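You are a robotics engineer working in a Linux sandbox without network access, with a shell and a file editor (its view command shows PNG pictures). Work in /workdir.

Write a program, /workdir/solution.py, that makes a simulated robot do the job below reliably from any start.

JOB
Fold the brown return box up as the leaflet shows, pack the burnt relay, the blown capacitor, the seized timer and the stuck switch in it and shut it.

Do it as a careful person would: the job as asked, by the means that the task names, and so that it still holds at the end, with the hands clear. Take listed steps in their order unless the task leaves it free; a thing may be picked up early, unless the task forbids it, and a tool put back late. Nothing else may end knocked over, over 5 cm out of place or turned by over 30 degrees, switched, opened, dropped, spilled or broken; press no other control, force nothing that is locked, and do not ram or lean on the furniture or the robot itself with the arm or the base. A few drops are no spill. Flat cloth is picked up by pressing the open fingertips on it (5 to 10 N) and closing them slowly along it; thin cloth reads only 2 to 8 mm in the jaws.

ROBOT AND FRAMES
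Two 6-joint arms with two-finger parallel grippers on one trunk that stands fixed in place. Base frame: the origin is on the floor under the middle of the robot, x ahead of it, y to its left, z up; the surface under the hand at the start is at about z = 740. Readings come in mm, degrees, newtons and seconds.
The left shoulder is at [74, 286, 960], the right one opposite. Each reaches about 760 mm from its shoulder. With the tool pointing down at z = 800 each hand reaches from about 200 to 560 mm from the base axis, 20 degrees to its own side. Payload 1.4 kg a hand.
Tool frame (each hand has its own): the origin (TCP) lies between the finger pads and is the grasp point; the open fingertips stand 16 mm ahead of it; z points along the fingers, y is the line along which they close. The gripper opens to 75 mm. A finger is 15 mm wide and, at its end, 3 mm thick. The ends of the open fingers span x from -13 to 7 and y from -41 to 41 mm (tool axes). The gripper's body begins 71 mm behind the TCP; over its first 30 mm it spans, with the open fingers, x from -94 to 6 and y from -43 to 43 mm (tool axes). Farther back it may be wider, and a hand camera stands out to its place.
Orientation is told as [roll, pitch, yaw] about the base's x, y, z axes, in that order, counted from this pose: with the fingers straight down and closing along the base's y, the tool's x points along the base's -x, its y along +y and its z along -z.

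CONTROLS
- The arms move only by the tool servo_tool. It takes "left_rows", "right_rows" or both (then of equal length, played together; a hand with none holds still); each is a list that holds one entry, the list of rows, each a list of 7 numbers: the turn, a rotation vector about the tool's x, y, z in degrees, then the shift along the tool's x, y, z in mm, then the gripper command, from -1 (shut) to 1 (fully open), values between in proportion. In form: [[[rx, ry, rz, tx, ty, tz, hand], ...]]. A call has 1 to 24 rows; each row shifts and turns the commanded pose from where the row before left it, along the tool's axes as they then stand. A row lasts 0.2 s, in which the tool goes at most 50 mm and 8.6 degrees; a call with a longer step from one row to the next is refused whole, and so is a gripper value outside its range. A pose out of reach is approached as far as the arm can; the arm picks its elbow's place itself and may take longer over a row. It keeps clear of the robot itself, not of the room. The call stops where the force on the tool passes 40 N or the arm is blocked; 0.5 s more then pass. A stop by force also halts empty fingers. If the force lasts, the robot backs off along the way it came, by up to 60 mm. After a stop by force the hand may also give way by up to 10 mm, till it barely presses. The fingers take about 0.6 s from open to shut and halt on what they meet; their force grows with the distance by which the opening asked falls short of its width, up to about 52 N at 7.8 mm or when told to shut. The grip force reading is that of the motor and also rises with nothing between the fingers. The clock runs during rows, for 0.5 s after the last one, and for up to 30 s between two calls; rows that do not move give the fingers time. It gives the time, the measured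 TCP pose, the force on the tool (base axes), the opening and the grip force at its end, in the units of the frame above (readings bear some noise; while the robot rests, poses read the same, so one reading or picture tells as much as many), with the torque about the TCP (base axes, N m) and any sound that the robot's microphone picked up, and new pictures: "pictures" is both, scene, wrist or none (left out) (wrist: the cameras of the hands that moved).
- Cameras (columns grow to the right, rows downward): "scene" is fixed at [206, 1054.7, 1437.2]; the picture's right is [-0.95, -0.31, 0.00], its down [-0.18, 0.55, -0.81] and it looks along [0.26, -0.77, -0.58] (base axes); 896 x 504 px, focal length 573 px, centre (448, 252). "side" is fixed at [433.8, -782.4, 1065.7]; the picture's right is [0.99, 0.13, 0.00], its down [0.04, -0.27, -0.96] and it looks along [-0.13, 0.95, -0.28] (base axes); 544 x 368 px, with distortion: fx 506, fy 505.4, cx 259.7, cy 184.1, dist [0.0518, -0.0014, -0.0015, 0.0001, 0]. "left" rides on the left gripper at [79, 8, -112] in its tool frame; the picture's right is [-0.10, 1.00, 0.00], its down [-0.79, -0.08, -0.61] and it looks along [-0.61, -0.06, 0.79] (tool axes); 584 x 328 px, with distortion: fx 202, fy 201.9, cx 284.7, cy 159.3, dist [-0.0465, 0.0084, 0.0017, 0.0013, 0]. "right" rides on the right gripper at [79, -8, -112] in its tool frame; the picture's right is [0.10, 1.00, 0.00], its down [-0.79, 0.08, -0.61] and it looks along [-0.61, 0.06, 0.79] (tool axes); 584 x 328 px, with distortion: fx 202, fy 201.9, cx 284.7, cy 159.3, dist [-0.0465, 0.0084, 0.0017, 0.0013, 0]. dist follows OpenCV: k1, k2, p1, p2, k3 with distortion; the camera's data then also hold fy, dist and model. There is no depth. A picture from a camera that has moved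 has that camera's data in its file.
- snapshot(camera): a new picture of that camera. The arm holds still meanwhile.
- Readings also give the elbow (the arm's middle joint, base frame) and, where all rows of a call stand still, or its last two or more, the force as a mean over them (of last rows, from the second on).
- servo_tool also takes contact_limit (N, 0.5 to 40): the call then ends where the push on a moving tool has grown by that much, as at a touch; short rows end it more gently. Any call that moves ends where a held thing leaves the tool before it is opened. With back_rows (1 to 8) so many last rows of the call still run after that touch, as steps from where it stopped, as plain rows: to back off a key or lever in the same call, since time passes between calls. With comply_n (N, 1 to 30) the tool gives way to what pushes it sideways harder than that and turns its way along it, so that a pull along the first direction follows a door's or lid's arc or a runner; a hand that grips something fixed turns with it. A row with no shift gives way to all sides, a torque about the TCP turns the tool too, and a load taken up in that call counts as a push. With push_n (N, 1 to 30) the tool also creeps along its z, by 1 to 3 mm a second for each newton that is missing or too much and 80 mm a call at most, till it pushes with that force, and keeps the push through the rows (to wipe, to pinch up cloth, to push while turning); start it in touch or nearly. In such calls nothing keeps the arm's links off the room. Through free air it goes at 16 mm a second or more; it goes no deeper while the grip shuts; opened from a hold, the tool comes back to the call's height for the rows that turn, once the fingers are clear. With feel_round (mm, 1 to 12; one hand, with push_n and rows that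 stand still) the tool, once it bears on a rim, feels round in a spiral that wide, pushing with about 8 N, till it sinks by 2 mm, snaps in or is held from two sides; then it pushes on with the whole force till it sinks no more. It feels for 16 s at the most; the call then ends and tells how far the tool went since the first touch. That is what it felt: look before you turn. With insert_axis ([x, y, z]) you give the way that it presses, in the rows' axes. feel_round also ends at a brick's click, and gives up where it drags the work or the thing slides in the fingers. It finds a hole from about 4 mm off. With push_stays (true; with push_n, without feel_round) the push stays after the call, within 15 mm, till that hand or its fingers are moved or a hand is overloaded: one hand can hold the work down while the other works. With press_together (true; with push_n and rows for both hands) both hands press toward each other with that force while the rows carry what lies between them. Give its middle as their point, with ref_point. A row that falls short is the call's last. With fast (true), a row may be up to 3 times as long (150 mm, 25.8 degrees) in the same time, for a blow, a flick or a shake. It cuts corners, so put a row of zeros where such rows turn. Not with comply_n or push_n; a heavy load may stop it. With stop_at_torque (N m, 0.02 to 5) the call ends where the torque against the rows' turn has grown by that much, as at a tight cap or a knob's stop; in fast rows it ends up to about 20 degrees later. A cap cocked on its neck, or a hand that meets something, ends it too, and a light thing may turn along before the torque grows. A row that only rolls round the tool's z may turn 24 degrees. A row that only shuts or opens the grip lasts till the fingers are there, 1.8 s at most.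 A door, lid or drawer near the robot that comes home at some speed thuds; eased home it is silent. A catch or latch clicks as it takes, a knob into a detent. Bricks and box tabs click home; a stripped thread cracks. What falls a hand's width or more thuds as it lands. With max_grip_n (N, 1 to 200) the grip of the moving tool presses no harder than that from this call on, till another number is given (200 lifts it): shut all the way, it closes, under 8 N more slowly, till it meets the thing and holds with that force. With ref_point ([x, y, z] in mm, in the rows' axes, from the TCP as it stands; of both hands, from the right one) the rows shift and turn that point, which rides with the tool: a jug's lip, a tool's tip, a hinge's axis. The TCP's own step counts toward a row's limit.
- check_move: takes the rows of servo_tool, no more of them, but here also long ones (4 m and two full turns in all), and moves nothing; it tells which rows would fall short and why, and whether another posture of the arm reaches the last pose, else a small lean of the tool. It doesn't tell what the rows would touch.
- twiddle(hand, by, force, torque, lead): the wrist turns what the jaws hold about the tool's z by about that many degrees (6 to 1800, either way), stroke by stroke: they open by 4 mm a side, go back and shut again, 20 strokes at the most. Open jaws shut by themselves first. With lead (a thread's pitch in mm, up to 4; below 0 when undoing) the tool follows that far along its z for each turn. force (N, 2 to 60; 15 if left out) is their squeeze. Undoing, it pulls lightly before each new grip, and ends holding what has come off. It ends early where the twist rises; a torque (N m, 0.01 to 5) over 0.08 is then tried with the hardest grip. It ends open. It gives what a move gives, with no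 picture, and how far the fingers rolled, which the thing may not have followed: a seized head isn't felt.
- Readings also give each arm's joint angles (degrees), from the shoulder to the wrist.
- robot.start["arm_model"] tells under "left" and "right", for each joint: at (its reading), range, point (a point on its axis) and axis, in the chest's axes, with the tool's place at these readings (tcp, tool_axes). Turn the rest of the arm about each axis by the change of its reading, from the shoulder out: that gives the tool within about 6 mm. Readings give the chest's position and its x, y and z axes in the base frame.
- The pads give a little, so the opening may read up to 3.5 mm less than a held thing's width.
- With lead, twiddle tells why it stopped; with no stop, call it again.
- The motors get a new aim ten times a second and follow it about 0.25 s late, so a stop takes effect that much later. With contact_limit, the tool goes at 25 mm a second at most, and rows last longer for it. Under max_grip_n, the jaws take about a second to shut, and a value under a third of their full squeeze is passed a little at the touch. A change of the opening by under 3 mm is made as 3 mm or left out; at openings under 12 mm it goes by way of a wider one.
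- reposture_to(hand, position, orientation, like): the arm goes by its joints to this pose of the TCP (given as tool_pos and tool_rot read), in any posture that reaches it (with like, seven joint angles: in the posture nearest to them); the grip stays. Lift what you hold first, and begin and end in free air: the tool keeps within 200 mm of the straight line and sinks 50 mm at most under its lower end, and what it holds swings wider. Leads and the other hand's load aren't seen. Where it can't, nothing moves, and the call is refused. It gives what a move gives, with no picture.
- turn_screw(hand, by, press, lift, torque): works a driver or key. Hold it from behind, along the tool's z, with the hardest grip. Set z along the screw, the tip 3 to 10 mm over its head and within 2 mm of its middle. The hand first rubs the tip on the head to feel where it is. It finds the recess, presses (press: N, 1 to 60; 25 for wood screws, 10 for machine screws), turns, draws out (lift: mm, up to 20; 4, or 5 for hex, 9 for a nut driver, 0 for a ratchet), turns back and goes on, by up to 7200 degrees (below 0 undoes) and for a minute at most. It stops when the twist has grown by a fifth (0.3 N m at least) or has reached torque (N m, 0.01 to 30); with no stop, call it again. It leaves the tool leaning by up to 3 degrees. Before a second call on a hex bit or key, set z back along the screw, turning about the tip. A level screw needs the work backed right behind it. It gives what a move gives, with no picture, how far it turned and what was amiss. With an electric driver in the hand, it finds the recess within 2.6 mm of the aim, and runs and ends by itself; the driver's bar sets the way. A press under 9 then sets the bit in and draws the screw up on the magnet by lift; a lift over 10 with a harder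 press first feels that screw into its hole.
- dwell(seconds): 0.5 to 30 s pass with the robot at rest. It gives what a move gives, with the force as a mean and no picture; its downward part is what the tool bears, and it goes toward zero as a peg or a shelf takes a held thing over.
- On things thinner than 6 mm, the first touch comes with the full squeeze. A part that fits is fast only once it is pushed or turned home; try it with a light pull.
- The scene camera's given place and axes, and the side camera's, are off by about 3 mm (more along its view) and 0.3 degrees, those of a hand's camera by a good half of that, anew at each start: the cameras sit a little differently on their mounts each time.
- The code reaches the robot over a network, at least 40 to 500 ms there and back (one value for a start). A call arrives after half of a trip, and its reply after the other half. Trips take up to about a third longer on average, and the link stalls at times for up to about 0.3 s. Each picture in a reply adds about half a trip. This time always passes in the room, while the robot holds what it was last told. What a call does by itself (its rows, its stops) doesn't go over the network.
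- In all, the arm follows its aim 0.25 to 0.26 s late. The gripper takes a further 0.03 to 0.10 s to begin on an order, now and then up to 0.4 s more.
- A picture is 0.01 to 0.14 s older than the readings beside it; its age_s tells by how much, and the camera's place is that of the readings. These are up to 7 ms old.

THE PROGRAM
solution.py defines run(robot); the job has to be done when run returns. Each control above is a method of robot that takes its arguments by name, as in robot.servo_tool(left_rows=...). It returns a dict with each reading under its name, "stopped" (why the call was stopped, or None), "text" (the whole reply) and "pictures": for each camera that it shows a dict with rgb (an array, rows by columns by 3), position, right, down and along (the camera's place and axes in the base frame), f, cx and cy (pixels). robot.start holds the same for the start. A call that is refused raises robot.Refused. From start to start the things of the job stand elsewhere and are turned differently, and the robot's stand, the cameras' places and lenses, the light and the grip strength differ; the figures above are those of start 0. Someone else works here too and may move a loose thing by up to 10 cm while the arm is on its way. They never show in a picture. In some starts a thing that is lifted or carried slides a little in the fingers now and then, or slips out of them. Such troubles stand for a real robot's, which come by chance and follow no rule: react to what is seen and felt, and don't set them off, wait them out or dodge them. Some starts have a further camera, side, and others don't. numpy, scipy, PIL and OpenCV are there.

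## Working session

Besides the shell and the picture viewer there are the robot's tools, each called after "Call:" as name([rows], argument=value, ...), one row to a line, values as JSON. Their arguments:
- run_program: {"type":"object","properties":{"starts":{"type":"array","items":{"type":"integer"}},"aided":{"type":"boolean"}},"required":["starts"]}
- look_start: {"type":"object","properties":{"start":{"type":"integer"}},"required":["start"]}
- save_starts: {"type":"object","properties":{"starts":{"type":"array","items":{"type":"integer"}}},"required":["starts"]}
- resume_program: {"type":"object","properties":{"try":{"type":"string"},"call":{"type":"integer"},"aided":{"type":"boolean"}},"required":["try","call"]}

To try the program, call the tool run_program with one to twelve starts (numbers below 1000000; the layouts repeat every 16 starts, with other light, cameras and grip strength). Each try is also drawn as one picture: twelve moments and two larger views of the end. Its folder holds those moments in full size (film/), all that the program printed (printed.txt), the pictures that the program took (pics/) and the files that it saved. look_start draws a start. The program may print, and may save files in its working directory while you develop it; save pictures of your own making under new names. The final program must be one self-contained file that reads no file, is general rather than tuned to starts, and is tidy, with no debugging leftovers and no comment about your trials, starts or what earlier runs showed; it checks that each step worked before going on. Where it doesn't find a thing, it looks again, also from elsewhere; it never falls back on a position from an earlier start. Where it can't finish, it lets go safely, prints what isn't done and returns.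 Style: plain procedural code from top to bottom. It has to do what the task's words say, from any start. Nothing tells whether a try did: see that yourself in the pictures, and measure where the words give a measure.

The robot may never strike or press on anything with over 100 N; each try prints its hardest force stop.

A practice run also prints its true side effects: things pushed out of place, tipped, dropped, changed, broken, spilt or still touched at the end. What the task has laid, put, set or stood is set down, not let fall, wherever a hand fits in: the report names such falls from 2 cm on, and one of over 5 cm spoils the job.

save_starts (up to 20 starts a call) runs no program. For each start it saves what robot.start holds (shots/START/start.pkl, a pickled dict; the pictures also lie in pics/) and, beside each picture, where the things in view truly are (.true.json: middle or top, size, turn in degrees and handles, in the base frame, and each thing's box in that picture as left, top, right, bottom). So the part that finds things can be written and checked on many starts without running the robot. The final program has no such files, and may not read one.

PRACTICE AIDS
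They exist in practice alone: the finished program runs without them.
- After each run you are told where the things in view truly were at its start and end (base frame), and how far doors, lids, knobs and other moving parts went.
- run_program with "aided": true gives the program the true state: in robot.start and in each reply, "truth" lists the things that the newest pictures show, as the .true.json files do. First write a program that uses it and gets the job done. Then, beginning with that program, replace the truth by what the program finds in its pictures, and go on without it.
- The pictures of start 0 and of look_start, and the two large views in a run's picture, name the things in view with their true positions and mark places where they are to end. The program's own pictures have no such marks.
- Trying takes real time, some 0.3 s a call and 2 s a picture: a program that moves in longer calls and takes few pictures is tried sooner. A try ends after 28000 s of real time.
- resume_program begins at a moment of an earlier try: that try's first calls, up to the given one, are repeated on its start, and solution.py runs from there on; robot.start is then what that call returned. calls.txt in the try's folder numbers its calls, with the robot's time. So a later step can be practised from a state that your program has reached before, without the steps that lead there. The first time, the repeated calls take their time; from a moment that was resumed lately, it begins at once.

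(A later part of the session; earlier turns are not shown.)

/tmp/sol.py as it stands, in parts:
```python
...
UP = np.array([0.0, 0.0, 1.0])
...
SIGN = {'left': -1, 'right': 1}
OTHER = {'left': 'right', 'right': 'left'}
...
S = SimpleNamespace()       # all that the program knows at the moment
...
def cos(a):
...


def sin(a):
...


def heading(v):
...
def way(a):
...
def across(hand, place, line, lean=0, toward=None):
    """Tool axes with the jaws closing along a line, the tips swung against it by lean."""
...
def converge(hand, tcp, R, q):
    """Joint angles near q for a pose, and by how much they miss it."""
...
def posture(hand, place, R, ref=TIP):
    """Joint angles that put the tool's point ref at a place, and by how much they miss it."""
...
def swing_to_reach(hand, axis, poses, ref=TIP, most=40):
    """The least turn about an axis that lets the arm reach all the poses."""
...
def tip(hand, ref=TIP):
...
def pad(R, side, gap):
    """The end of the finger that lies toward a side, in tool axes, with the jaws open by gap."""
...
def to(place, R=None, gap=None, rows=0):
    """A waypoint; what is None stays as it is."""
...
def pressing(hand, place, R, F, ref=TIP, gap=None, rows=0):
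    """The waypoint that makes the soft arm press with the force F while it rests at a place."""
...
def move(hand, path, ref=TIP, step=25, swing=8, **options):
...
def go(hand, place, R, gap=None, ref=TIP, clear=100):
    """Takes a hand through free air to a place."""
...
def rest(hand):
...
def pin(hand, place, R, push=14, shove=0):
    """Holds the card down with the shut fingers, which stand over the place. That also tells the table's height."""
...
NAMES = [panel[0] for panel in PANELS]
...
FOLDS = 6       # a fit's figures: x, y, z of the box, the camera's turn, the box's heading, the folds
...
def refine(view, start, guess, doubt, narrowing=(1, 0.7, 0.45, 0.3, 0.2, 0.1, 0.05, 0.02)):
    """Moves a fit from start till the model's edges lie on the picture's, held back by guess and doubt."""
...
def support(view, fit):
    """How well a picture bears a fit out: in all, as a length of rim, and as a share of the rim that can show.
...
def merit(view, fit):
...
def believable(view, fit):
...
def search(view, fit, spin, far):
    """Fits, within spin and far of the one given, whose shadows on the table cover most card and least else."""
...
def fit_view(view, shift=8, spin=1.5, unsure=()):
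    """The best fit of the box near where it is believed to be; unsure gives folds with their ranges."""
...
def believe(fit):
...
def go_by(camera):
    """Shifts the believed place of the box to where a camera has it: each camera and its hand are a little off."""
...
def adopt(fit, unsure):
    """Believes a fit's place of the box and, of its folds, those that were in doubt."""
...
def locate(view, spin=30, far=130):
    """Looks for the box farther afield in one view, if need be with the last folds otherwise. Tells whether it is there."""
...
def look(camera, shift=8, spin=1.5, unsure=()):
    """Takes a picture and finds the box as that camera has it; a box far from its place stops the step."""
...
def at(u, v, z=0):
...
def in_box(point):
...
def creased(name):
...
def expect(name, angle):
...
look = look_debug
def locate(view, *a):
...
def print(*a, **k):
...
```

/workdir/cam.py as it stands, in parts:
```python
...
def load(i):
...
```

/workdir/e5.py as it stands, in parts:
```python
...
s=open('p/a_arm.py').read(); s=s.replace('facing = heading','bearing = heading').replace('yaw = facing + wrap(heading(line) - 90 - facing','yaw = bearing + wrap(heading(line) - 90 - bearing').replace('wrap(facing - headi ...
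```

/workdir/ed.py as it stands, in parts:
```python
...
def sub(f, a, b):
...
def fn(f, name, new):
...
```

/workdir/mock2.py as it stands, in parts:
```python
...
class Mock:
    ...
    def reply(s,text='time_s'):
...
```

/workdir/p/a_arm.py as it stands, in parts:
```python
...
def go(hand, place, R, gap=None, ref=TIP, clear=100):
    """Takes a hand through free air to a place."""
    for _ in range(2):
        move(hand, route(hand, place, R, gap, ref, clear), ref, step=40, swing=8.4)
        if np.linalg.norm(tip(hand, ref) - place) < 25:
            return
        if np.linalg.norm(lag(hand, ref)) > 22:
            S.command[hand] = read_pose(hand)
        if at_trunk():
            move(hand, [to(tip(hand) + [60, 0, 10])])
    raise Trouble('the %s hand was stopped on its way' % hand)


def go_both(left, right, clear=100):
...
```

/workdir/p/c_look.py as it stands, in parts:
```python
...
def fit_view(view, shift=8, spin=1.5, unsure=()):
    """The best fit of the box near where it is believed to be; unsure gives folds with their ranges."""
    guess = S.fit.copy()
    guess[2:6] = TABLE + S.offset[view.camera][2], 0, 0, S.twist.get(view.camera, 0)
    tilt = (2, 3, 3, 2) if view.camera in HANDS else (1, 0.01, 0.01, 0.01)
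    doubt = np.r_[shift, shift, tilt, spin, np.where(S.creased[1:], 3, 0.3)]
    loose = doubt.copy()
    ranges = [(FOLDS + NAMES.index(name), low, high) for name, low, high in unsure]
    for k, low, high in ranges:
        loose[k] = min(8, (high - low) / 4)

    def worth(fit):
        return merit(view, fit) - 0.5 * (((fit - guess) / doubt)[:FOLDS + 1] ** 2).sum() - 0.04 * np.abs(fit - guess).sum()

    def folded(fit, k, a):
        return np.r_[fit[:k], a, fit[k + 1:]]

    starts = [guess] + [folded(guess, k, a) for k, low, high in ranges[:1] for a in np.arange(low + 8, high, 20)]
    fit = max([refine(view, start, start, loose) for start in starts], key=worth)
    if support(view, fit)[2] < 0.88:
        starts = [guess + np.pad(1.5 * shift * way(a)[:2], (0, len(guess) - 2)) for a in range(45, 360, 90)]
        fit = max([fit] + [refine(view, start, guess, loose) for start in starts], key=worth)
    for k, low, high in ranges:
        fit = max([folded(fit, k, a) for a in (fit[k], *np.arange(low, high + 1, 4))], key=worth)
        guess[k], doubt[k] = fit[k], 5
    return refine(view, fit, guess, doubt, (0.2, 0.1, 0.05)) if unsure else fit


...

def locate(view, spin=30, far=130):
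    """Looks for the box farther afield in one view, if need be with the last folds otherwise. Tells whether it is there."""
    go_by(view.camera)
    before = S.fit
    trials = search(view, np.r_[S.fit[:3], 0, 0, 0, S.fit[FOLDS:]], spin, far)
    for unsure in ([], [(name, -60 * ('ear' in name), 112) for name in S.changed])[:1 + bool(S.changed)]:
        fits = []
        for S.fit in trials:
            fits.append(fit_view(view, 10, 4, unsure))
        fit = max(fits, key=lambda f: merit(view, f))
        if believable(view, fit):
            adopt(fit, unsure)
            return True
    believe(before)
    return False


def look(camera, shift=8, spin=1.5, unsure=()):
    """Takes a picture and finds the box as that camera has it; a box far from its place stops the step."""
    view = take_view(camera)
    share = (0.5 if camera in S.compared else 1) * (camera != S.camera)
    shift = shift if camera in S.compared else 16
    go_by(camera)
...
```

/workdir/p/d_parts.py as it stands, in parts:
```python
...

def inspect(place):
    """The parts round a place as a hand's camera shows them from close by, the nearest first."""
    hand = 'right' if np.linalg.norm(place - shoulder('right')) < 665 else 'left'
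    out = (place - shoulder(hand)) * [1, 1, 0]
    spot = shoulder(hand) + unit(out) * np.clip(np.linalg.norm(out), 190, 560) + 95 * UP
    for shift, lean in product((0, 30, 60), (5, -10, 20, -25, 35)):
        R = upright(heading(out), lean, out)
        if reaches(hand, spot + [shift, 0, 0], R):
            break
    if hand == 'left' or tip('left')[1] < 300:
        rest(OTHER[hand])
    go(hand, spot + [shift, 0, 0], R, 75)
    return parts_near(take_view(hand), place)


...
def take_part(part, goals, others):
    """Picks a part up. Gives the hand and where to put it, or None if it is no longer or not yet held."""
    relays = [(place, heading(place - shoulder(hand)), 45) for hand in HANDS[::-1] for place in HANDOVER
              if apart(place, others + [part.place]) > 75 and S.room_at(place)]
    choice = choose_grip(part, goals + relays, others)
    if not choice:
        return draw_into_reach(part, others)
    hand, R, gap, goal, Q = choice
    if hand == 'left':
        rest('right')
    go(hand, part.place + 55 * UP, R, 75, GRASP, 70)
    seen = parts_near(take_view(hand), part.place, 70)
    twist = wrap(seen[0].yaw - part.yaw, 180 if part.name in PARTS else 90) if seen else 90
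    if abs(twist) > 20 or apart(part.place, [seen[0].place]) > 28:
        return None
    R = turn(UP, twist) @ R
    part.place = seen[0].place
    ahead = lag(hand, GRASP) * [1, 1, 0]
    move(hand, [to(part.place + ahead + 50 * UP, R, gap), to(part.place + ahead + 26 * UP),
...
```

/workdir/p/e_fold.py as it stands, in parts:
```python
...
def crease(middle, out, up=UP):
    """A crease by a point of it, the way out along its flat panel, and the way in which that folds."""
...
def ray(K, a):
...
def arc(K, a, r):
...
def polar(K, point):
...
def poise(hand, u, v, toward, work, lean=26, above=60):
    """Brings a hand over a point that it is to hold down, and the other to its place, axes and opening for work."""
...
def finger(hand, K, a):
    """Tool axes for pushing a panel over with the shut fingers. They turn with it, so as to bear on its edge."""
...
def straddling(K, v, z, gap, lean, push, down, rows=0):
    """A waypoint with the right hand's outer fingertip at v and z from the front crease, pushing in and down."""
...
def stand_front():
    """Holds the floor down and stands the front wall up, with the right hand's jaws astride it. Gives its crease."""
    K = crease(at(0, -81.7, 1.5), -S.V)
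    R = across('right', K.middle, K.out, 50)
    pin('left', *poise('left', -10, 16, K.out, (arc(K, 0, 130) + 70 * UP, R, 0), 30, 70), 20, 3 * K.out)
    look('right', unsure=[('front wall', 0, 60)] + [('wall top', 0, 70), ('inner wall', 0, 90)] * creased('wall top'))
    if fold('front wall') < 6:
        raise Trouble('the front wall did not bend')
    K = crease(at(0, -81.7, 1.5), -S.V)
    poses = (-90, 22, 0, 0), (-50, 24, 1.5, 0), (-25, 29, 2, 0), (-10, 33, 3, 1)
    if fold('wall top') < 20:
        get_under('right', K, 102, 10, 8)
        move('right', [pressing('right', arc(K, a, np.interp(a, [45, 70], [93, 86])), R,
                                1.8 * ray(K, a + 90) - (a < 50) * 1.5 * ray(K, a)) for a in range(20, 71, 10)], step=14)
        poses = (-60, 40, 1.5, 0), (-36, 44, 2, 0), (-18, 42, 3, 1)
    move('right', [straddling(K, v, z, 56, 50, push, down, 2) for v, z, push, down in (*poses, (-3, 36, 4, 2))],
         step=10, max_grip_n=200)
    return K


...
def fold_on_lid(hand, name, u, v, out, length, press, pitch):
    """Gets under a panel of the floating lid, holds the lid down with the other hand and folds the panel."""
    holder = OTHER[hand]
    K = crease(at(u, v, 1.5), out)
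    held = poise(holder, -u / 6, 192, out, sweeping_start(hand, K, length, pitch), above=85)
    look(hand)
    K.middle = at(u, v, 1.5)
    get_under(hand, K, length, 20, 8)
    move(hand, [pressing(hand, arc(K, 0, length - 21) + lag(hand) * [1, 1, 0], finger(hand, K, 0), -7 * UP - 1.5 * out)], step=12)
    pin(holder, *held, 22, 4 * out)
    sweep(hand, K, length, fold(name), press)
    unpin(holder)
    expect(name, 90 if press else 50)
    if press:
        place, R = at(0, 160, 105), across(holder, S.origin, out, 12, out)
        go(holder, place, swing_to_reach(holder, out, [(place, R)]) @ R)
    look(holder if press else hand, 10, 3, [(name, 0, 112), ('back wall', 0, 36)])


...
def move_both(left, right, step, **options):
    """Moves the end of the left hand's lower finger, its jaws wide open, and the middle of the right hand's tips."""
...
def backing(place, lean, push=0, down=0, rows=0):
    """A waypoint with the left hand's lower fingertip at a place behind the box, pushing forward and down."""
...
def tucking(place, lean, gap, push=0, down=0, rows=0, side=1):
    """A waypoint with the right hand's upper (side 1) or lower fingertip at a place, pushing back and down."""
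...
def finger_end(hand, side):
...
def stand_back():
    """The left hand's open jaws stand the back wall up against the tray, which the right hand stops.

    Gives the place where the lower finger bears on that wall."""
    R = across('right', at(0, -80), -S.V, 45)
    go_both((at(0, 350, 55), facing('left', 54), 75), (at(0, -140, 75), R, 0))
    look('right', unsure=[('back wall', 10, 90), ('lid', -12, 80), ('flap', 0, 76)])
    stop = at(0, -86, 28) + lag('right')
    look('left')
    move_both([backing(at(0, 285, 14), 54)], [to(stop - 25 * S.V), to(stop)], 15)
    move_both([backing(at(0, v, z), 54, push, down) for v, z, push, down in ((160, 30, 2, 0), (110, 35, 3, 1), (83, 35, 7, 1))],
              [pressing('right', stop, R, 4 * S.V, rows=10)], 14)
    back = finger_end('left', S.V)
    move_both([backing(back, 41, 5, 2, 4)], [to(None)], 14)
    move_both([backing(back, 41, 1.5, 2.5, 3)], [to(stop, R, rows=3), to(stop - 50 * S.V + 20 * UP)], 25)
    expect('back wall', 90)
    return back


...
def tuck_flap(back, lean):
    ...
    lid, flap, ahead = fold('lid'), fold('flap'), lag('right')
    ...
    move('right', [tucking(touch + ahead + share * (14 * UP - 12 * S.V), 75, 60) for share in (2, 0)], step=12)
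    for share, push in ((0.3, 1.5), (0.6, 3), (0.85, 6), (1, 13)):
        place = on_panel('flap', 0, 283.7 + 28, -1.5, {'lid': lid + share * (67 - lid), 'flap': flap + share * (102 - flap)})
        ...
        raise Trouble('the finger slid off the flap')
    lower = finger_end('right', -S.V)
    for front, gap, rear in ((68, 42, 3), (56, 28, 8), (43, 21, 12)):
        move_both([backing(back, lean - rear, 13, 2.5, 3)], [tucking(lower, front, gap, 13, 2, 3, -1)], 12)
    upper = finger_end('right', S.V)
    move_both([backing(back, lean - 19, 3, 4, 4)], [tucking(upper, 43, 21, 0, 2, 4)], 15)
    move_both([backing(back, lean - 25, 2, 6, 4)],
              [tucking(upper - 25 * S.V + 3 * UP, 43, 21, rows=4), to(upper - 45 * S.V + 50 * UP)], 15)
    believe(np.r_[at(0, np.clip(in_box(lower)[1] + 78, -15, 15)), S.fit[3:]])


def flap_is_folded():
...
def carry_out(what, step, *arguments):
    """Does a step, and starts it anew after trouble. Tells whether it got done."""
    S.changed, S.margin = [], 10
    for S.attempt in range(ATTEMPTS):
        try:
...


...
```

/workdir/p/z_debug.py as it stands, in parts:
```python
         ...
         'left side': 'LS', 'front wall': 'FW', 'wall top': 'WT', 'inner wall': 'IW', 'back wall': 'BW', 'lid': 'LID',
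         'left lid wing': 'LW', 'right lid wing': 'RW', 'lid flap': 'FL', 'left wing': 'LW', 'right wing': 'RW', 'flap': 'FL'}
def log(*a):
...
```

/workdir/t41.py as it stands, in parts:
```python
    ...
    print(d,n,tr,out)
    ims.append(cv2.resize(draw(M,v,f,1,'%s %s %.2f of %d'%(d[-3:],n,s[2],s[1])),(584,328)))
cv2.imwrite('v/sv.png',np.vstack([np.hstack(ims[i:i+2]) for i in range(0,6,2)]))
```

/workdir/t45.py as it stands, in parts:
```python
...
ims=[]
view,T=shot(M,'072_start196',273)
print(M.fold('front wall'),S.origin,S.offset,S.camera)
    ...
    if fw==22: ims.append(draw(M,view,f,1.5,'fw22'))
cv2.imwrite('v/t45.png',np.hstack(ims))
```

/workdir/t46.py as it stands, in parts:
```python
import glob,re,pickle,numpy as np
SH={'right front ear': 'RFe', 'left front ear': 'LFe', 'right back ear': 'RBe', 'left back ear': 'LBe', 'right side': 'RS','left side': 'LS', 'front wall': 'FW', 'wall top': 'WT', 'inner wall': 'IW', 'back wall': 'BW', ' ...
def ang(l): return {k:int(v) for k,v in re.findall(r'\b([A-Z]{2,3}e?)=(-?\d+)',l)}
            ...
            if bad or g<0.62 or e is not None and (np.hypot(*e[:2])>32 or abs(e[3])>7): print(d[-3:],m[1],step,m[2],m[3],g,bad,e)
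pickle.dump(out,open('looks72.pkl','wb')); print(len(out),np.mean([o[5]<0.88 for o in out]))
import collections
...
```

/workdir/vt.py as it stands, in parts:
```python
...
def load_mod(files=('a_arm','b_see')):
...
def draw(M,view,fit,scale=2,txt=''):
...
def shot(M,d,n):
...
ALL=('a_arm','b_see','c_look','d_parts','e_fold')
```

```bash
cd /workdir; cat > t47.py <<'E'
from vt import *
import sys
M=load_mod(ALL); S=M.S
ims=[]
for a in sys.argv[1:]:
    d,n=a.split(':'); view,T=shot(M,'072_start'+d,n)
    M.go_by(view.camera); fit=M.fit_view(view); s=M.support(view,fit)
    ims.append(draw(M,view,fit,1.5,a+' %.2f of %d'%(s[2],s[1])))
    print(a,view.camera,fit[:7],{k:round(fit[6+M.NAMES.index(k)]) for k in ('back wall','lid','left wing','right wing','flap')},{k[17:]:round(t['now']) for k,t in T.items() if k[17:] in('back wall','lid','left lid wing','right lid wing','lid flap')})
while len(ims)%2: ims.append(ims[0]*0)
cv2.imwrite('v/t45.png',np.vstack([np.hstack(ims[i:i+2]) for i in range(0,len(ims),2)]))
E
python3 t47.py 192:403 192:432 205:282 200:305
```

```text
192:403 right [315.7 -25.9 741.1   1.9   2.   -0.1   2.8] {'back wall': 16, 'lid': -1, 'left wing': 0, 'right wing': 53, 'flap': 0} {'right lid wing': 54, 'lid': -1, 'left lid wing': 1, 'lid flap': 0, 'back wall': 15}
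192:432 left [313.2 -68.5 732.    2.9   0.9   0.6  18.7] {'back wall': 13, 'lid': -1, 'left wing': 0, 'right wing': 94, 'flap': 0} {'lid': -1, 'right lid wing': 93, 'left lid wing': 1, 'lid flap': 0, 'back wall': 15}
205:282 right [317.5 -40.4 737.4  -1.7  -2.    1.5  -3.5] {'back wall': 12, 'lid': -1, 'left wing': 0, 'right wing': 0, 'flap': 0} {'right lid wing': 1, 'lid': -1, 'left lid wing': 1, 'back wall': 10, 'lid flap': 0}
200:305 left [325.8 -72.2 739.2  -3.    2.6   1.4  16. ] {'back wall': 15, 'lid': -1, 'left wing': 0, 'right wing': 94, 'flap': 0} {'lid': -1, 'right lid wing': 94, 'left lid wing': 1, 'back wall': 15, 'lid flap': 0}
```

View /workdir/v/t45.png

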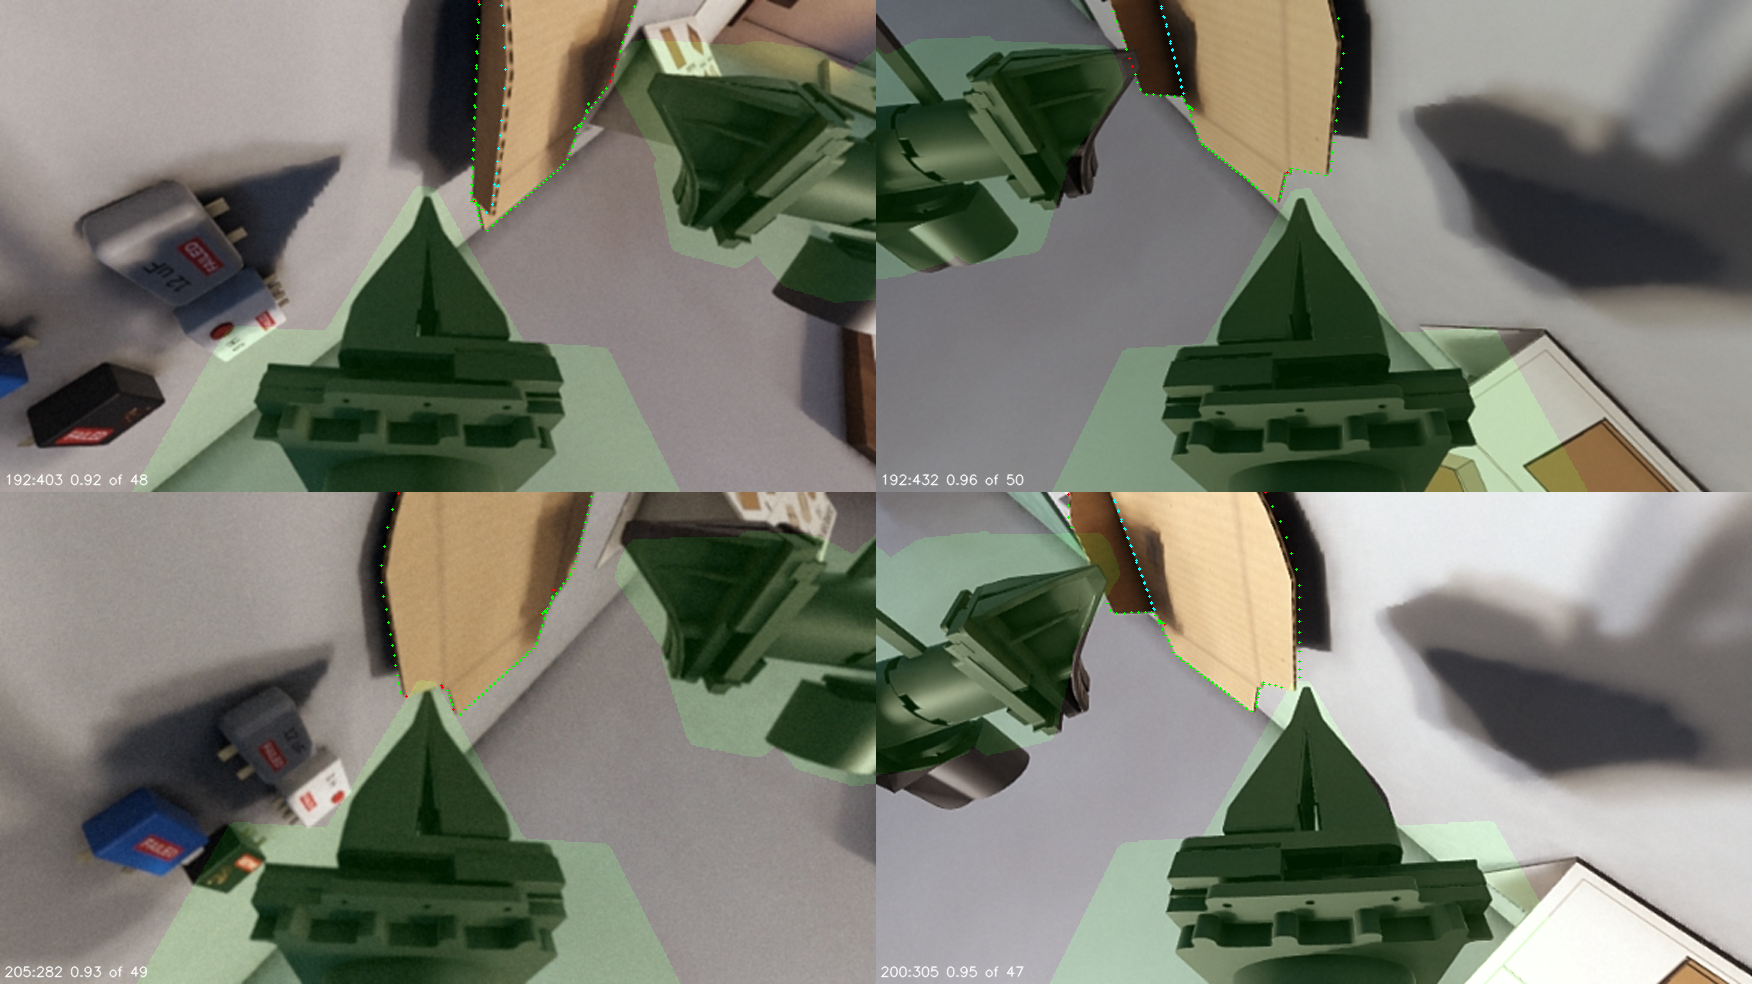

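```bash
cd /workdir; cp -r p p_bak_1400; cat ed.py; cat > e1.py <<'E'
from ed import *
sub('d_parts', """    if hand == 'left':
        rest('right')
    go(hand, part.place + 55""", """    make_room(hand)
    go(hand, part.place + 55""")
sub('d_parts', """    if hand == 'left' or tip('left')[1] < 300:
        rest(OTHER[hand])
""", """    make_room(hand)
""")
sub('d_parts', """def inspect(place):""", """def make_room(hand):
    if hand == 'left' or tip('left')[1] < 300:
        rest(OTHER[hand])


def inspect(place):""")
sub('a_arm', """            move(hand, [to(tip(hand) + [60, 0, 10])])
""", """            move(hand, [to(tip(hand) + [60, 0, 10])])
        elif 'other arm' in S.reply['text']:
            move(hand, [to(tip(hand) + [-15, -70 * SIGN[hand], 0])])
""")
fn('c_look', 'locate', '''def locate(view, spin=30, far=130):
    """Looks for the box farther afield in one view. Tells whether it is there.

    The folds that the present step has worked on may have come out otherwise than expected, or not at all."""
    go_by(view.camera)
    before, unsure = S.fit, [(name, -60 * ('ear' in name), 112) for name in S.changed]
    fits = []
    for folded in (before, S.former)[:1 + bool(unsure)]:
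        trials = []
        for S.fit in search(view, np.r_[before[:3], 0, 0, 0, before[FOLDS], folded[FOLDS + 1:]], spin, far):
            trials.append(fit_view(view, 10, 4))
        S.fit = max(trials, key=lambda fit: merit(view, fit))
        fits += [(merit(view, S.fit), S.fit, [])] if folded is before else []
        if unsure:
            fit = fit_view(view, 14, 4, unsure)
            fits.append((0.9 * merit(view, fit) - 1, fit, unsure))
    _, fit, unsure = max(fits, key=lambda item: item[0])
    believe(before)
    if believable(view, fit):
        adopt(fit, unsure)
    return believable(view, fit)
''')
sub('c_look', """    if support(view, fit)[2] < 0.88:
        starts = [guess + np.pad(1.5 * shift * way(a)[:2], (0, len(guess) - 2)) for a in range(45, 360, 90)]
        fit = max([fit] + [refine(view, start, guess, loose) for start in starts], key=worth)
""", """    if support(view, fit)[2] < 0.88:
        starts = [guess + np.pad(1.5 * shift * way(a)[:2], (0, len(guess) - 2)) for a in range(45, 360, 90)]
        fit = max([fit] + [refine(view, start, guess, loose) for start in starts], key=worth)
""")
sub('e_fold', "    S.changed, S.margin = [], 10\n", "    S.changed, S.former, S.margin = [], S.fit.copy(), 10\n")
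sub('z_debug', "        S.changed, S.margin = [], 10\n", "        S.changed, S.former, S.margin = [], S.fit.copy(), 10\n")
E
python3 e1.py; cat > t48.py <<'E'
from vt import *
import sys
M=load_mod(ALL); S=M.S
ims=[]
for a,step,fold in (('196:292',10,{}),('196:308',10,{}),('192:600',17,{'back wall':50,'lid':53,'flap':55}),('200:518',17,{}),('200:552',17,{})):
    d,n=a.split(':'); view,T=shot(M,'072_start'+d,n)
    S.former=pickle.load(open('runs/072_start%s/state%02d.pkl'%(d,step),'rb'))['fit']
    for k,v in fold.items(): M.expect(k,v)
    t=time.time(); print(a,S.changed,[round(M.fold(k)) for k in S.changed],S.fit[:3])
    ok=M.locate(view,40,200); s=M.support(view,S.fit)
    print('   ',ok,S.fit[[0,1,6]],[round(M.fold(k)) for k in S.changed],'%.1f %.2f'%(s[0],s[2]),'%.0fs'%(time.time()-t),{k[17:]:round(t['now']) for k,t in T.items() if k[17:] in S.changed+['lid flap']},T['brown return box']['centre'])
E
python3 t48.py
```

```text
import re
def sub(f, a, b):
    f='/workdir/p/'+f+'.py'; s=open(f).read(); assert s.count(a)==1,(f,a[:40],s.count(a)); open(f,'w').write(s.replace(a,b))
def fn(f, name, new):
    f='/workdir/p/'+f+'.py'; s=open(f).read(); m=re.search(r'^def %s\(.*?(?=^\n^\n|\Z)'%name, s, re.S|re.M); assert m,name
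    open(f,'w').write(s[:m.start()]+(new.strip('\n')+'\n'+s[m.end():] if new else s[m.end()+2:]))
196:292 ['front wall', 'wall top', 'inner wall'] [52, 56, 32] [ 406.  -189.8  742.4]
    True [ 394.6 -156.5   97.2] [24, 37, 7] 115.5 0.97 15s {'inner wall': 1, 'wall top': 1, 'front wall': 22, 'lid flap': 0} [393.0, -161.0, 741.0]
196:308 ['front wall', 'wall top', 'inner wall'] [52, 56, 32] [ 383.7 -167.2  740.4]
    True [ 389.9 -107.5   94.8] [52, 56, 32] 82.6 0.98 4s {'front wall': 20, 'wall top': 1, 'inner wall': 1} [388.0, -112.0, 741.0]
192:600 ['back wall', 'lid', 'flap'] [50, 53, 55] [ 431.2 -161.4  740.8]
    True [ 421.7 -321.   103.4] [50, 53, 55] 32.2 0.88 7s {'lid flap': -42, 'lid': 54, 'back wall': 50} [410.0, -300.0, 741.0]
200:518 ['back wall', 'lid', 'flap'] [48, 42, 55] [ 401.6 -187.8  738.3]
    True [ 436.3 -203.2   91.7] [48, 42, 55] 21.1 0.88 5s {'lid flap': 61, 'lid': 38, 'back wall': 49} [411.0, -181.0, 741.0]
200:552 ['back wall', 'lid', 'flap'] [35, 41, 55] [ 422.1 -127.1  738.5]
    True [ 447.9 -118.7   76.8] [35, 41, 55] 26.2 0.90 6s {} [444.0, -121.0, 741.0]
```

```bash
cd /workdir; cat > e2.py <<'E'
from ed import *
sub('c_look', """    starts = [guess] + [folded(guess, k, a) for k, low, high in ranges[:1] for a in np.arange(low + 8, high, 20)]
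    fit = max([refine(view, start, start, loose) for start in starts], key=worth)
    if support(view, fit)[2] < 0.88:
        starts = [guess + np.pad(1.5 * shift * way(a)[:2], (0, len(guess) - 2)) for a in range(45, 360, 90)]
        fit = max([fit] + [refine(view, start, guess, loose) for start in starts], key=worth)
""", """    def varied(fit):
        return [fit] + [folded(fit, k, a) for k, low, high in ranges[:1] for a in np.arange(low + 8, high, 20)]

    def round_about(radius, step):
        return [guess + np.pad(radius * way(a)[:2], (0, len(guess) - 2)) for a in range(45, 405, step)]

    undone = guess.copy()
    for k, low, high in ranges[1:]:
        undone[k] = np.clip(S.former[k], low, high)
    fit = max([refine(view, start, start, loose) for start in varied(guess)], key=worth)
    for starts in (round_about(1.5 * shift, 90), varied(undone) * bool(S.attempt), round_about(3 * shift, 60)):
        if support(view, fit)[2] < 0.88:
            fit = max([fit] + [refine(view, start, np.r_[guess[:2], start[2:]], loose) for start in starts], key=worth)
""")
E
python3 e2.py; cat > t49.py <<'E'
from vt import *
import sys,types
M=load_mod(ALL); S=M.S
O=types.ModuleType('O'); exec(compile(''.join(open(f'/workdir/p_bak_1400/{f}.py').read() for f in ALL),'O','exec'),O.__dict__)
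SH={'right front ear': 'RFe', 'left front ear': 'LFe', 'right back ear': 'RBe', 'left back ear': 'LBe', 'right side': 'RS','left side': 'LS', 'front wall': 'FW', 'wall top': 'WT', 'inner wall': 'IW', 'back wall': 'BW', 'lid': 'LID','left wing': 'LW', 'right wing': 'RW', 'flap': 'FL'}
L=pickle.load(open('looks72.pkl','rb')); part=int(sys.argv[1]); n=0; t1=t2=0
for d,k,step,f,cam,g,a,true,tb,fb in L[part::2]:
    if g>=0.88 or step in(12,13) and not a: continue
    a=a or [8,1.5,[]]; res=[]
    view,T=shot(M,d,k); S.former=pickle.load(open('runs/%s/state%02d.pkl'%(d,step),'rb'))['fit']
    vars(O.S).update(vars(S)); 
    for X in (O,M):
        X.go_by(cam); t=time.process_time(); fit=X.fit_view(view,*a); s=X.support(view,fit); res.append((fit,s,time.process_time()-t))
        if s[2]>=0.88 and X is O: break
    if len(res)<2: continue
    n+=1; t1+=res[0][2]; t2+=res[1][2]
    if np.abs(res[0][0]-res[1][0]).max()>3:
        print(d[-3:],k,step,f,cam,*['| %s %s m%.0f %.2f'%(None if tb is None else (r[0][[0,1,2,6]]-tb).round(),[round(r[0][6+M.NAMES.index(x)]) for x,_,_ in a[2]],r[1][0],r[1][2]) for r in res],[true.get(SH[x]) for x,_,_ in a[2]],flush=True)
print(n,t1/n,t2/n)
E
export OMP_NUM_THREADS=1 OPENBLAS_NUM_THREADS=1; (timeout 500 python3 t49.py 0 > o0.txt &  timeout 500 python3 t49.py 1 > o1.txt; wait); cat o0.txt o1.txt
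```

```text
193 239 7 fold_ear>look left | [-5. -3. -0.  4.] [85] m22 0.82 | [ 4. -4. -1.  2.] [67] m27 0.90 [62]
199 270 8 fold_ear>look right | [ 1. -2.  1. -1.] [91] m39 0.83 | [-0. -2.  0. -1.] [83] m40 0.84 [89]
202 212 9 fold_ear>look left | [-1.  7.  6. -1.] [84] m40 0.85 | [-0. -1.  5. -1.] [91] m45 0.91 [90]
38 0.9431332849999992 1.4956781518421038
193 176 5 take_wall>look left | [ 5. -5. -5.  0.] [] m36 0.88 | [ 4. -5. -4.  0.] [] m49 0.94 []
198 274 8 poise>look left | [15. 11. -2.  1.] [] m34 0.81 | [ 5. 10. -1.  2.] [] m45 0.83 []
199 268 8 poise>look left | [-5.  8.  8. -0.] [] m40 0.81 | [-4. -7.  4. -0.] [] m60 0.93 []
200 206 10 take_wall>look right | [ -4. -12.   4.   1.] [] m50 0.85 | [-5. -1. -1.  1.] [] m66 0.94 []
205 164 6 fold_ear>look right | [-11.  -1.  -3.  -0.] [101] m46 0.88 | [-3.  3. -3.  1.] [95] m61 0.97 [88]
59 0.764843735423728 1.3419256851694914
```

```bash
cd /workdir; sed -i 's/        if support(view, fit)\[2\] < 0.88:/        if support(view, fit)[2] < 0.93:/' p/c_look.py; sed -i 's/if g>=0.88 or/if g>=0.93 or/; s/if s\[2\]>=0.88 and/if s[2]>=0.93 and/' t49.py; export OMP_NUM_THREADS=1 OPENBLAS_NUM_THREADS=1; (timeout 500 python3 t49.py 0 > o0.txt &  timeout 500 python3 t49.py 1 > o1.txt; wait); cat o0.txt o1.txt; cat > t50.py <<'E'
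from vt import *
M=load_mod(ALL); S=M.S
for n,un in ((273,[('front wall',0,60)]),(307,[('front wall',0,60),('wall top',0,70),('inner wall',0,90)])):
  for sh in (8,14):
    view,T=shot(M,'072_start196',n); S.former=pickle.load(open('runs/072_start196/state10.pkl','rb'))['fit']
    if n==307: S.fit[1]+=55
    M.go_by('right'); fit=M.fit_view(view,sh,1.5,un); print(n,sh,S.fit[:2],fit[:10],np.array(M.support(view,fit))*[1,1,100])
E
python3 t50.py
```

```text
192 551 16 pack_part>look right | [ 0. -2. -0. -1.] [] m57 0.90 | [ 0. -1. -0. -1.] [] m62 0.90 []
193 239 7 fold_ear>look left | [-5. -3. -0.  4.] [85] m22 0.82 | [ 4. -4. -1.  2.] [67] m27 0.90 [62]
194 219 8 fold_ear>look right | [ 8. 13.  0. -7.] [12] m57 0.92 | [ 4. 12.  3. -7.] [11] m68 0.96 [13]
194 434 16 pack_part>look right | [-1.  3. -2. -0.] [] m98 0.90 | [-2.  1. -0. -0.] [] m100 0.91 []
198 187 5 poise>look left | [ 8.  3. -4.  0.] [] m50 0.92 | [ 6.  2. -3.  1.] [] m59 0.93 []
199 204 5 poise>look left | [-5.  8.  7. -1.] [] m50 0.91 | [-3. -5.  1. -0.] [] m57 0.84 []
199 270 8 fold_ear>look right | [ 1. -2.  1. -1.] [91] m39 0.83 | [-0. -2.  0. -1.] [83] m40 0.84 [89]
199 342 11 take_wall>look right | [ -9. -14.   2.  -3.] [] m50 0.92 | [-12. -16.   4.  -3.] [] m60 0.96 []
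200 430 15 raise_back>look right | [-1. -3. -3.  3.] [31, 4] m79 0.90 | [-2. -3. -3.  3.] [30, 4] m98 0.91 [None, None]
200 455 16 pack_part>look right | [-1.  1.  0.  2.] [] m99 0.91 | [-1.  1. -0.  2.] [] m99 0.91 []
202 212 9 fold_ear>look left | [-1.  7.  6. -1.] [84] m40 0.85 | [-0. -1.  5. -1.] [91] m45 0.91 [90]
204 183 6 fold_ear>look right | [-11.   0.   3.  -1.] [101] m50 0.91 | [-5.  4.  1. -0.] [92] m63 0.97 [88]
205 111 4 raise_side>look left | [ 1. -2.  0.  1.] [] m40 0.92 | [ 4. -2.  0.  1.] [] m40 0.94 []
167 0.5696804794790399 1.263716519838324
193 176 5 take_wall>look left | [ 5. -5. -5.  0.] [] m36 0.88 | [ 4. -5. -4.  0.] [] m49 0.94 []
193 183 5 poise>look left | [ 8. -5. -4.  0.] [] m38 0.92 | [ 7. -5. -4.  0.] [] m45 0.93 []
196 181 6 poise>look left | [-2. -4. -2. -1.] [] m53 0.93 | [-3. -4. -2. -1.] [] m59 0.94 []
196 236 8 fold_ear>look right | [ -3. -11.   1.   0.] [87] m36 0.89 | [  1. -11.   2.   1.] [93] m40 0.92 [89]
197 237 5 poise>look left | [-9.  0.  3.  1.] [] m37 0.90 | [-9. -0.  4.  1.] [] m43 0.89 []
198 274 8 poise>look left | [15. 11. -2.  1.] [] m34 0.81 | [ 5. 10. -1.  2.] [] m45 0.83 []
198 514 17 stand_back>look left | [ 2.  3. -6.  3.] [] m24 0.92 | [ 9.  0. -6.  1.] [] m26 0.96 []
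199 268 8 poise>look left | [-5.  8.  8. -0.] [] m40 0.81 | [-4. -7.  4. -0.] [] m60 0.93 []
200 206 10 take_wall>look right | [ -4. -12.   4.   1.] [] m50 0.85 | [-5. -1. -1.  1.] [] m66 0.94 []
202 276 11 take_wall>look right | [-13.  -1.   9.  -1.] [] m49 0.92 | [-3.  5.  3. -0.] [] m66 0.98 []
205 164 6 fold_ear>look right | [-11.  -1.  -3.  -0.] [101] m46 0.88 | [-3.  3. -3.  1.] [95] m61 0.97 [88]
209 0.5459031740765569 1.2006192993157911
273 8 [ 389.6 -177.6] [ 405.9 -189.9  742.4    4.6    5.8   -3.6   95.9   41.3    0.     0. ] [50.4 59.2 84. ]
273 14 [ 389.6 -177.6] [ 408.1 -156.3  745.     3.7    4.8   -2.1   94.9   23.2   -0.    -0. ] [60.3 65.4 96.7]
307 8 [ 388.2 -120.1] [ 382.9 -123.1  742.4   -0.8   -0.9    1.2   94.7   23.6    2.9    1.5] [55.5 54.7 94.9]
307 14 [ 388.2 -120.1] [ 382.8 -123.1  742.5   -0.8   -0.9    1.2   94.8   23.6    2.8    1.4] [55.4 54.8 95. ]
```

```bash
cd /workdir; cat > e3.py <<'E'
from ed import *
fn('e_fold', 'sweep', '''def push_round(hand, K, a, r, lever, peak, push):
    """Pushes a panel on round its crease, from the angle a and the radius r. Gives these anew, and the push it took.

    The arm is soft, so it is led ahead of the panel; the holding hand tells how far the card gives way."""
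    middle, held, sink = K.middle, tip(OTHER[hand]), 0
    for _ in range(14):
        b = min(a + 30, peak + 4)
        radius = lever if b > 90 else r + np.clip(lever - max(60 - b, 0) / 7 - r, -5.5, 10)
        place, onward = K.middle + radius * (cos(b) * K.out + sin(min(b, 80)) * UP), ray(K, np.clip(b + 90, 126, 173))
        move(hand, [pressing(hand, place - sink * UP, finger(hand, K, b), push * onward)], step=20)
        push = np.clip(push + 0.11 * (place - tip(hand)) @ onward, 1, 12)
        sink = np.clip(sink + 0.6 * (tip(hand) - place)[2], 0, 6) * (b > 60)
        K.middle = middle + K.out * (K.out @ (tip(OTHER[hand]) - held))
        a, r = polar(K, tip(hand))
        if a > peak - 8 or r > lever + 22:
            break
    return a, r, push


def press_flat(hand, K, lever, push, press):
    """Presses down a panel that leans over. Tells whether it went, as the finger may slide down its face instead."""
    start, R = tip(hand), finger(hand, K, 165)
    move(hand, [pressing(hand, arc(K, b, lever), R, (push + share * (press - push)) * ray(K, b + 92))
                for b, share in ((135, 0.1), (152, 0.3), (165, 1))], step=14)
    return K.out @ (start - tip(hand)) > 5


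def sweep(hand, K, length, stands, press):
    """Folds a panel that stands at an angle on round its crease, presses it flat if told to, and lets it come back."""
    push, lever = 3.8 if stands < 40 else 1.5, length - 12 - 3 * (45 < stands < 75)
    peak = np.interp(stands, [58, 70], [122, 108]) if press else 100
    K.middle[2] += 0.65 * min(S.origin[2] + 1.5 - K.middle[2], 0)
    a, r, push = push_round(hand, K, *polar(K, tip(hand)), lever, peak, push)
    if a > 60 and r > length + 1:
        path = [to(tip(hand) + 45 * UP, finger(hand, K, a))]
    else:
        if press and a > 90:
            for left in (2, 1, 0):
                if press_flat(hand, K, lever, push, press) or not left:
                    break
                K.middle = K.middle - 6 * K.out
                push = push_round(hand, K, 70, lever, lever, 122, 0.8 * push)[2]
            a = 165
        path = [to(arc(K, b, lever), finger(hand, K, a)) for b in np.linspace(a, 0.42 * a, 5)]
        path.append(to(arc(K, 0.42 * a, length + 25)))
    move(hand, path + [to(K.middle + 35 * K.out + 105 * UP)], step=20)
''')
sub('e_fold', """    pin(holder, *held, 22, 4 * out)
    sweep(""", """    pin(holder, *held, 22, 4 * out)
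    if press:       # the softer the wrist has shown itself at the table, the farther it trails its reading
        K.middle -= out * np.clip(3 + 0.5 * in_box(K.middle)[2], 0, 7)
    sweep(""")
sub('e_fold', """    lower = finger_end('right', -S.V)
    for front, gap, rear in ((68, 42, 3), (56, 28, 8), (43, 21, 12)):
        move_both([backing(back, lean - rear, 13, 2.5, 3)], [tucking(lower, front, gap, 13, 2, 3, -1)], 12)
    upper = finger_end('right', S.V)
    move_both([backing(back, lean - 19, 3, 4, 4)], [tucking(upper, 43, 21, 0, 2, 4)], 15)
    move_both([backing(back, lean - 25, 2, 6, 4)],
              [tucking(upper - 25 * S.V + 3 * UP, 43, 21, rows=4), to(upper - 45 * S.V + 50 * UP)], 15)
""", """    lower = finger_end('right', -S.V)
    for angle, height in ((71, 75), (75, 65), (80, 57)):
        span = 15.5, max(height - in_box(finger_end('right', -S.V))[2], 16)
        jaws = heading(span), np.hypot(*span)
        move_both([backing(back, lean + lid - angle, 10, 2.5, 3)], [tucking(lower, *jaws, 10, 1.5, 3, -1)], 12)
    upper = finger_end('right', S.V)
    move_both([backing(back, lean + lid - 86, 3, 4, 4)], [tucking(upper, *jaws, 1.5, 1, 4)], 15)
    move_both([backing(back, lean + lid - 91, 2, 6, 4)],
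              [tucking(upper - 25 * S.V + 3 * UP, *jaws, rows=4), to(upper - 45 * S.V + 50 * UP)], 15)
""")
sub('e_fold', "((0.3, 1.5), (0.6, 3), (0.85, 6), (1, 13))", "((0.3, 1.5), (0.6, 3), (0.85, 6), (1, 11))")
sub('e_fold', """    back = finger_end('left', S.V)
    move_both([backing(back, 41, 5, 2, 4)]""", """    back = np.minimum(finger_end('left', S.V), [np.inf, np.inf, S.origin[2] + 37])
    move_both([backing(back, 41, 5, 2, 4)]""")
sub('e_fold', """    adopt(fit, unsure)
    return support(view, fit)[2] > 0.75 and fold('lid') + fold('back wall') > 172""", """    if support(view, fit)[2] < 0.75:
        return False
    adopt(fit, unsure)
    return fold('lid') + fold('back wall') > 172""")
sub('e_fold', """    R = across('right', K.middle, K.out, 50)
    pin('left', *poise('left', -10, 16, K.out, (arc(K, 0, 130) + 70 * UP, R, 0), 30, 70), 20, 3 * K.out)
    look('right', unsure=[('front wall', 0, 60)] + [('wall top', 0, 70), ('inner wall', 0, 90)] * creased('wall top'))
""", """    R = across('right', K.middle, K.out, 50)
    swing = swing_to_reach('right', K.out, [(arc(K, 0, 135) + z * UP, R) for z in (0, 70)])
    R = swing @ R
    pin('left', *poise('left', -10, 16, K.out, (arc(K, 0, 130) + 70 * UP, R, 0), 30, 70), 20, 3 * K.out)
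    look('right', 14, 1.5, [('front wall', 0, 60)] + [('wall top', 0, 70), ('inner wall', 0, 90)] * creased('wall top'))
""")
sub('e_fold', """    K = crease(at(0, -81.7, 1.5), -S.V)
    poses =""", """    K = crease(at(0, -81.7, 1.5), -S.V)
    K.swing = swing
    poses =""")
E
python3 e3.py; cat > t51.py <<'E'
from vt import *
M=load_mod(ALL); S=M.S
view,T=shot(M,'072_start196',273)
for x,y,h in ((388,-170,90),(393,-172,94),(406,-190,96),(370,-195,90),(388,-195,99),(370,-180,82),(410,-150,85),(365,-170,97)):
    f=S.fit.copy(); f[[0,1,6]]=x,y,h; M.believe(f)
    K=M.crease(M.at(0,-81.7,1.5),-S.V); R=M.across('right',K.middle,K.out,50)
    sw=M.swing_to_reach('right',K.out,[(M.arc(K,0,135)+z*M.UP,R) for z in (0,70)])
    q=[M.posture('right',M.arc(K,0,135)+z*M.UP,R)[0] for z in (0,70)]
    st=[M.converge('right',p[0]-p[1]@M.TIP,p[1],q[0]) for p in (M.straddling(K,-90,22,56,50,0,0),M.straddling(K,-60,40,56,50,1.5,0))]
    print(x,y,h,np.degrees(M.Rotation.from_matrix(sw).as_rotvec()@K.out).round(),q[0],q[1][3].round(),[(s[0][3].round(),round(s[1])) for s in st])
E
python3 t51.py
```

```text
388 -170 90 0.0 [-31.3  67.5  69.6  74.7  49.1 -43.4] 83.0 [(np.float64(66.0), 0), (np.float64(63.0), 0)]
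393 -172 94 10.0 [-29.2  74.2  55.6  83.4  50.1 -45.5] 88.0 [(np.float64(73.0), 0), (np.float64(70.0), 0)]
406 -190 96 20.0 [-29.3  91.3  18.1  88.   51.3 -47.6] 88.0 [(np.float64(83.0), 0), (np.float64(79.0), 0)]
370 -195 90 5.0 [-35.4  68.2  68.7  77.7  51.3 -47.8] 86.0 [(np.float64(69.0), 0), (np.float64(66.0), 0)]Traceback (most recent call last):
  File "/workdir/t51.py", line 7, in <module>
    sw=M.swing_to_reach('right',K.out,[(M.arc(K,0,135)+z*M.UP,R) for z in (0,70)])
  File "M", line 149, in swing_to_reach
M.Trouble: the right hand cannot reach its work
```

```bash
cd /workdir; sed -i "s/swing = swing_to_reach('right', K.out, \[(arc(K, 0, 135)/swing = swing_to_reach('right', UP, [(arc(K, 0, 135)/" p/e_fold.py; sed -i "s/swing_to_reach('right',K.out/swing_to_reach('right',M.UP/; s/as_rotvec()@K.out/as_rotvec()[2]/" t51.py; python3 t51.py
```

```text
388 -170 90 0.0 [-31.3  67.5  69.6  74.7  49.1 -43.4] 83.0 [(np.float64(66.0), 0), (np.float64(63.0), 0)]
393 -172 94 -10.0 [-29.2  74.2  55.6  83.4  50.1 -45.5] 88.0 [(np.float64(73.0), 0), (np.float64(70.0), 0)]
406 -190 96 -15.0 [-29.3  91.3  18.1  88.   51.3 -47.6] 88.0 [(np.float64(83.0), 0), (np.float64(79.0), 0)]
370 -195 90 -5.0 [-35.4  68.2  68.7  77.7  51.3 -47.8] 86.0 [(np.float64(69.0), 0), (np.float64(66.0), 0)]
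388 -195 99 -20.0 [-29.3  87.   25.5  88.   53.  -50.4] 88.0 [(np.float64(85.0), 0), (np.float64(81.0), 0)]
370 -180 82 0.0 [-38.2  58.2  89.9  62.9  48.5 -42.1] 73.0 [(np.float64(56.0), 0), (np.float64(53.0), 0)]
410 -150 85 0.0 [-29.9  62.5  79.6  64.6  46.  -35.9] 74.0 [(np.float64(57.0), 0), (np.float64(53.0), 0)]
365 -170 97 -10.0 [-29.1  71.8  60.9  82.3  51.8 -48.6] 88.0 [(np.float64(73.0), 0), (np.float64(70.0), 0)]
```

```bash
cd /workdir; grep -h "^Trouble\|^Not done" runs/072_*/printed.txt | sort | uniq -c | sort -rn | cut -c1-150; for s in 192 193 196 198 199; do echo == $s; awk '/===== 6/{f=1} /===== 10/{f=0} f' runs/072_start$s/log.txt | python3 -c "
import sys,re
L=sys.stdin.read().split('\n'); E={6:'RFe',7:'LFe',8:'RBe',9:'LBe'}; o=''
for i,l in enumerate(L):
    m=re.match(r'===== (\d+)',l)
    if m: e=E[int(m[1])]; o+='\n'+e+': '
    if 'fold_ear>look' in l:
        g=lambda l:(re.search(e+r'=(-?\d+)',l) or [0,'0'])[1]
        o+='%s:%s(%s) '%(l.split()[0],g(l),g(L[i+1]))
    if 'grip r' in l: o+='g'+l.split()[-1]+' '
    if '#####' in l: o+='TROUBLE '
print('\n'.join(x for x in o.split('\n') if 'TROUBLE' in x))"; done
```

```text
     10 Trouble when trying to fold the left wing: the left wing does not stand.
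      9 Trouble when trying to fold the right wing: the right wing does not stand.
      4 Trouble when trying to shut the lid: the lid does not stay shut.
      3 Trouble when trying to fold in the left front ear: the left front ear does not stay in.
      3 Not done: fold the right wing, fold the left wing, fold the flap, raise the back wall, pack the parts, shut th
      3 Not done: fold the left wing, fold the flap, raise the back wall, pack the parts, shut the lid.
      2 Trouble when trying to fold the front wall: the box is not as it should be.
      2 Trouble when trying to fold in the right back ear: the right back ear does not stay in.
      2 Trouble when trying to clear the table: the left hand was stopped on its way.
      2 Not done: shut the lid.
      1 Trouble when trying to shut the lid: the right hand missed the side wall.
      1 Trouble when trying to shut the lid: the box has been moved.
      1 Trouble when trying to fold the front wall: the inner wall did not roll in.
      1 Trouble when trying to fold in the right front ear: the right front ear does not stay in.
      1 Trouble when trying to clear the table: the right hand was stopped on its way.
      1 Trouble when trying to bend the right side: the right side did not bend.
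      1 Not done: fold the front wall, bend the back wall, fold the right wing, fold the left wing, fold the flap, rai
      1 Not done: clear the table, bend the left side, bend the right side, raise the left side, raise the right side,
== 192
RFe: 221:-37(-38) go2 226:25(25) 231:25(23) TROUBLE go2 249:25(23) 254:87(88) 
LFe: 259:-34(-35) go2 264:26(28) 269:45(48) TROUBLE 279:45(45) 284:85(83) 
== 193
RBe: 244:-41(-42) go2 249:28(28) 254:89(79) TROUBLE 264:89(85) 269:94(88) 
== 196
LFe: 198:-42(-44) go2 203:25(26) 208:42(43) TROUBLE 216:42(43) 221:86(95) 
== 198
LFe: 238:-43(-46) go2 243:26(27) 248:52(56) TROUBLE go2 266:52(54) 271:124(92) 
== 199
RBe: 252:-42(-42) go2 257:31(29) 262:89(76) TROUBLE 270:89(91) 275:94(94) 
```

```bash
cd /workdir; cat > x_cap.py <<'E'

_play_cap = play
def play(*a, **k):
    if S.reply['time_s'] > 1400:
        raise RuntimeError('capped')
    return _play_cap(*a, **k)
E
python3 build.py out=/tmp/sol.py; for l in 3 14; do timeout 280 python3 mock2.py $l soft 2>&1 | tail -8 | cut -c1-220 & done; wait
```

```text
2164 lines
layout 14 [396. 243.   9.] 4
   MOCK 227 ['carry_out', 'fold_ear', 'swing_ear', 'move', 'play'] left 1 (5, 'e5 body80 board423', array([ 42.,  29., 116.,  33.,  91., 118.]), array([311.,  26., 787.]))
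   MOCK 228 ['fold_ear', 'swing_ear', 'release', 'move', 'play'] left 4 (5, 'e5 body80 board423', array([ 42.,  29., 116.,  33.,  91., 118.]), array([311.,  26., 787.]))
   MOCK 350 ['slide', 'rest', 'go', 'move', 'play'] left 1 (0, 'e0 body233 board450', array([35., 59., 33., 73., 86., 34.]), array([467., -27., 905.]))
The box is folded, packed and shut.
0:0/0s 1:0/103s 2:51/55s 3:77/54s 4:103/113s 5:163/81s 6:205/30s 7:220/29s 8:235/29s 9:250/29s 10:265/91s 11:311/14s 12:320/56s 13:349/59s 14:379/42s 15:400/21s 16:410/88s 17:461/52s  real 20
time 948.9000000000017 calls 488 pics 93 pushes 1
layout 3 [396. 269.  18.] 4
   MOCK 379 ['slide', 'rest', 'go', 'move', 'play'] left 1 (0, 'e0 body233 board464', array([35., 59., 33., 73., 86., 34.]), array([467., -27., 905.]))
The box is folded, packed and shut.
0:0/0s 1:0/123s 2:62/55s 3:88/53s 4:114/114s 5:174/114s 6:234/30s 7:249/30s 8:264/29s 9:279/29s 10:294/93s 11:340/14s 12:349/56s 13:378/59s 14:408/42s 15:429/21s 16:439/87s 17:490/52s  real 21
time 1003.9000000000017 calls 517 pics 97 pushes 3
```

```bash
cd /workdir; cp -r p p_bak_1340; python3 build.py tries=3 extra=x_cap.py pics=move_both
```

```text
2170 lines
```

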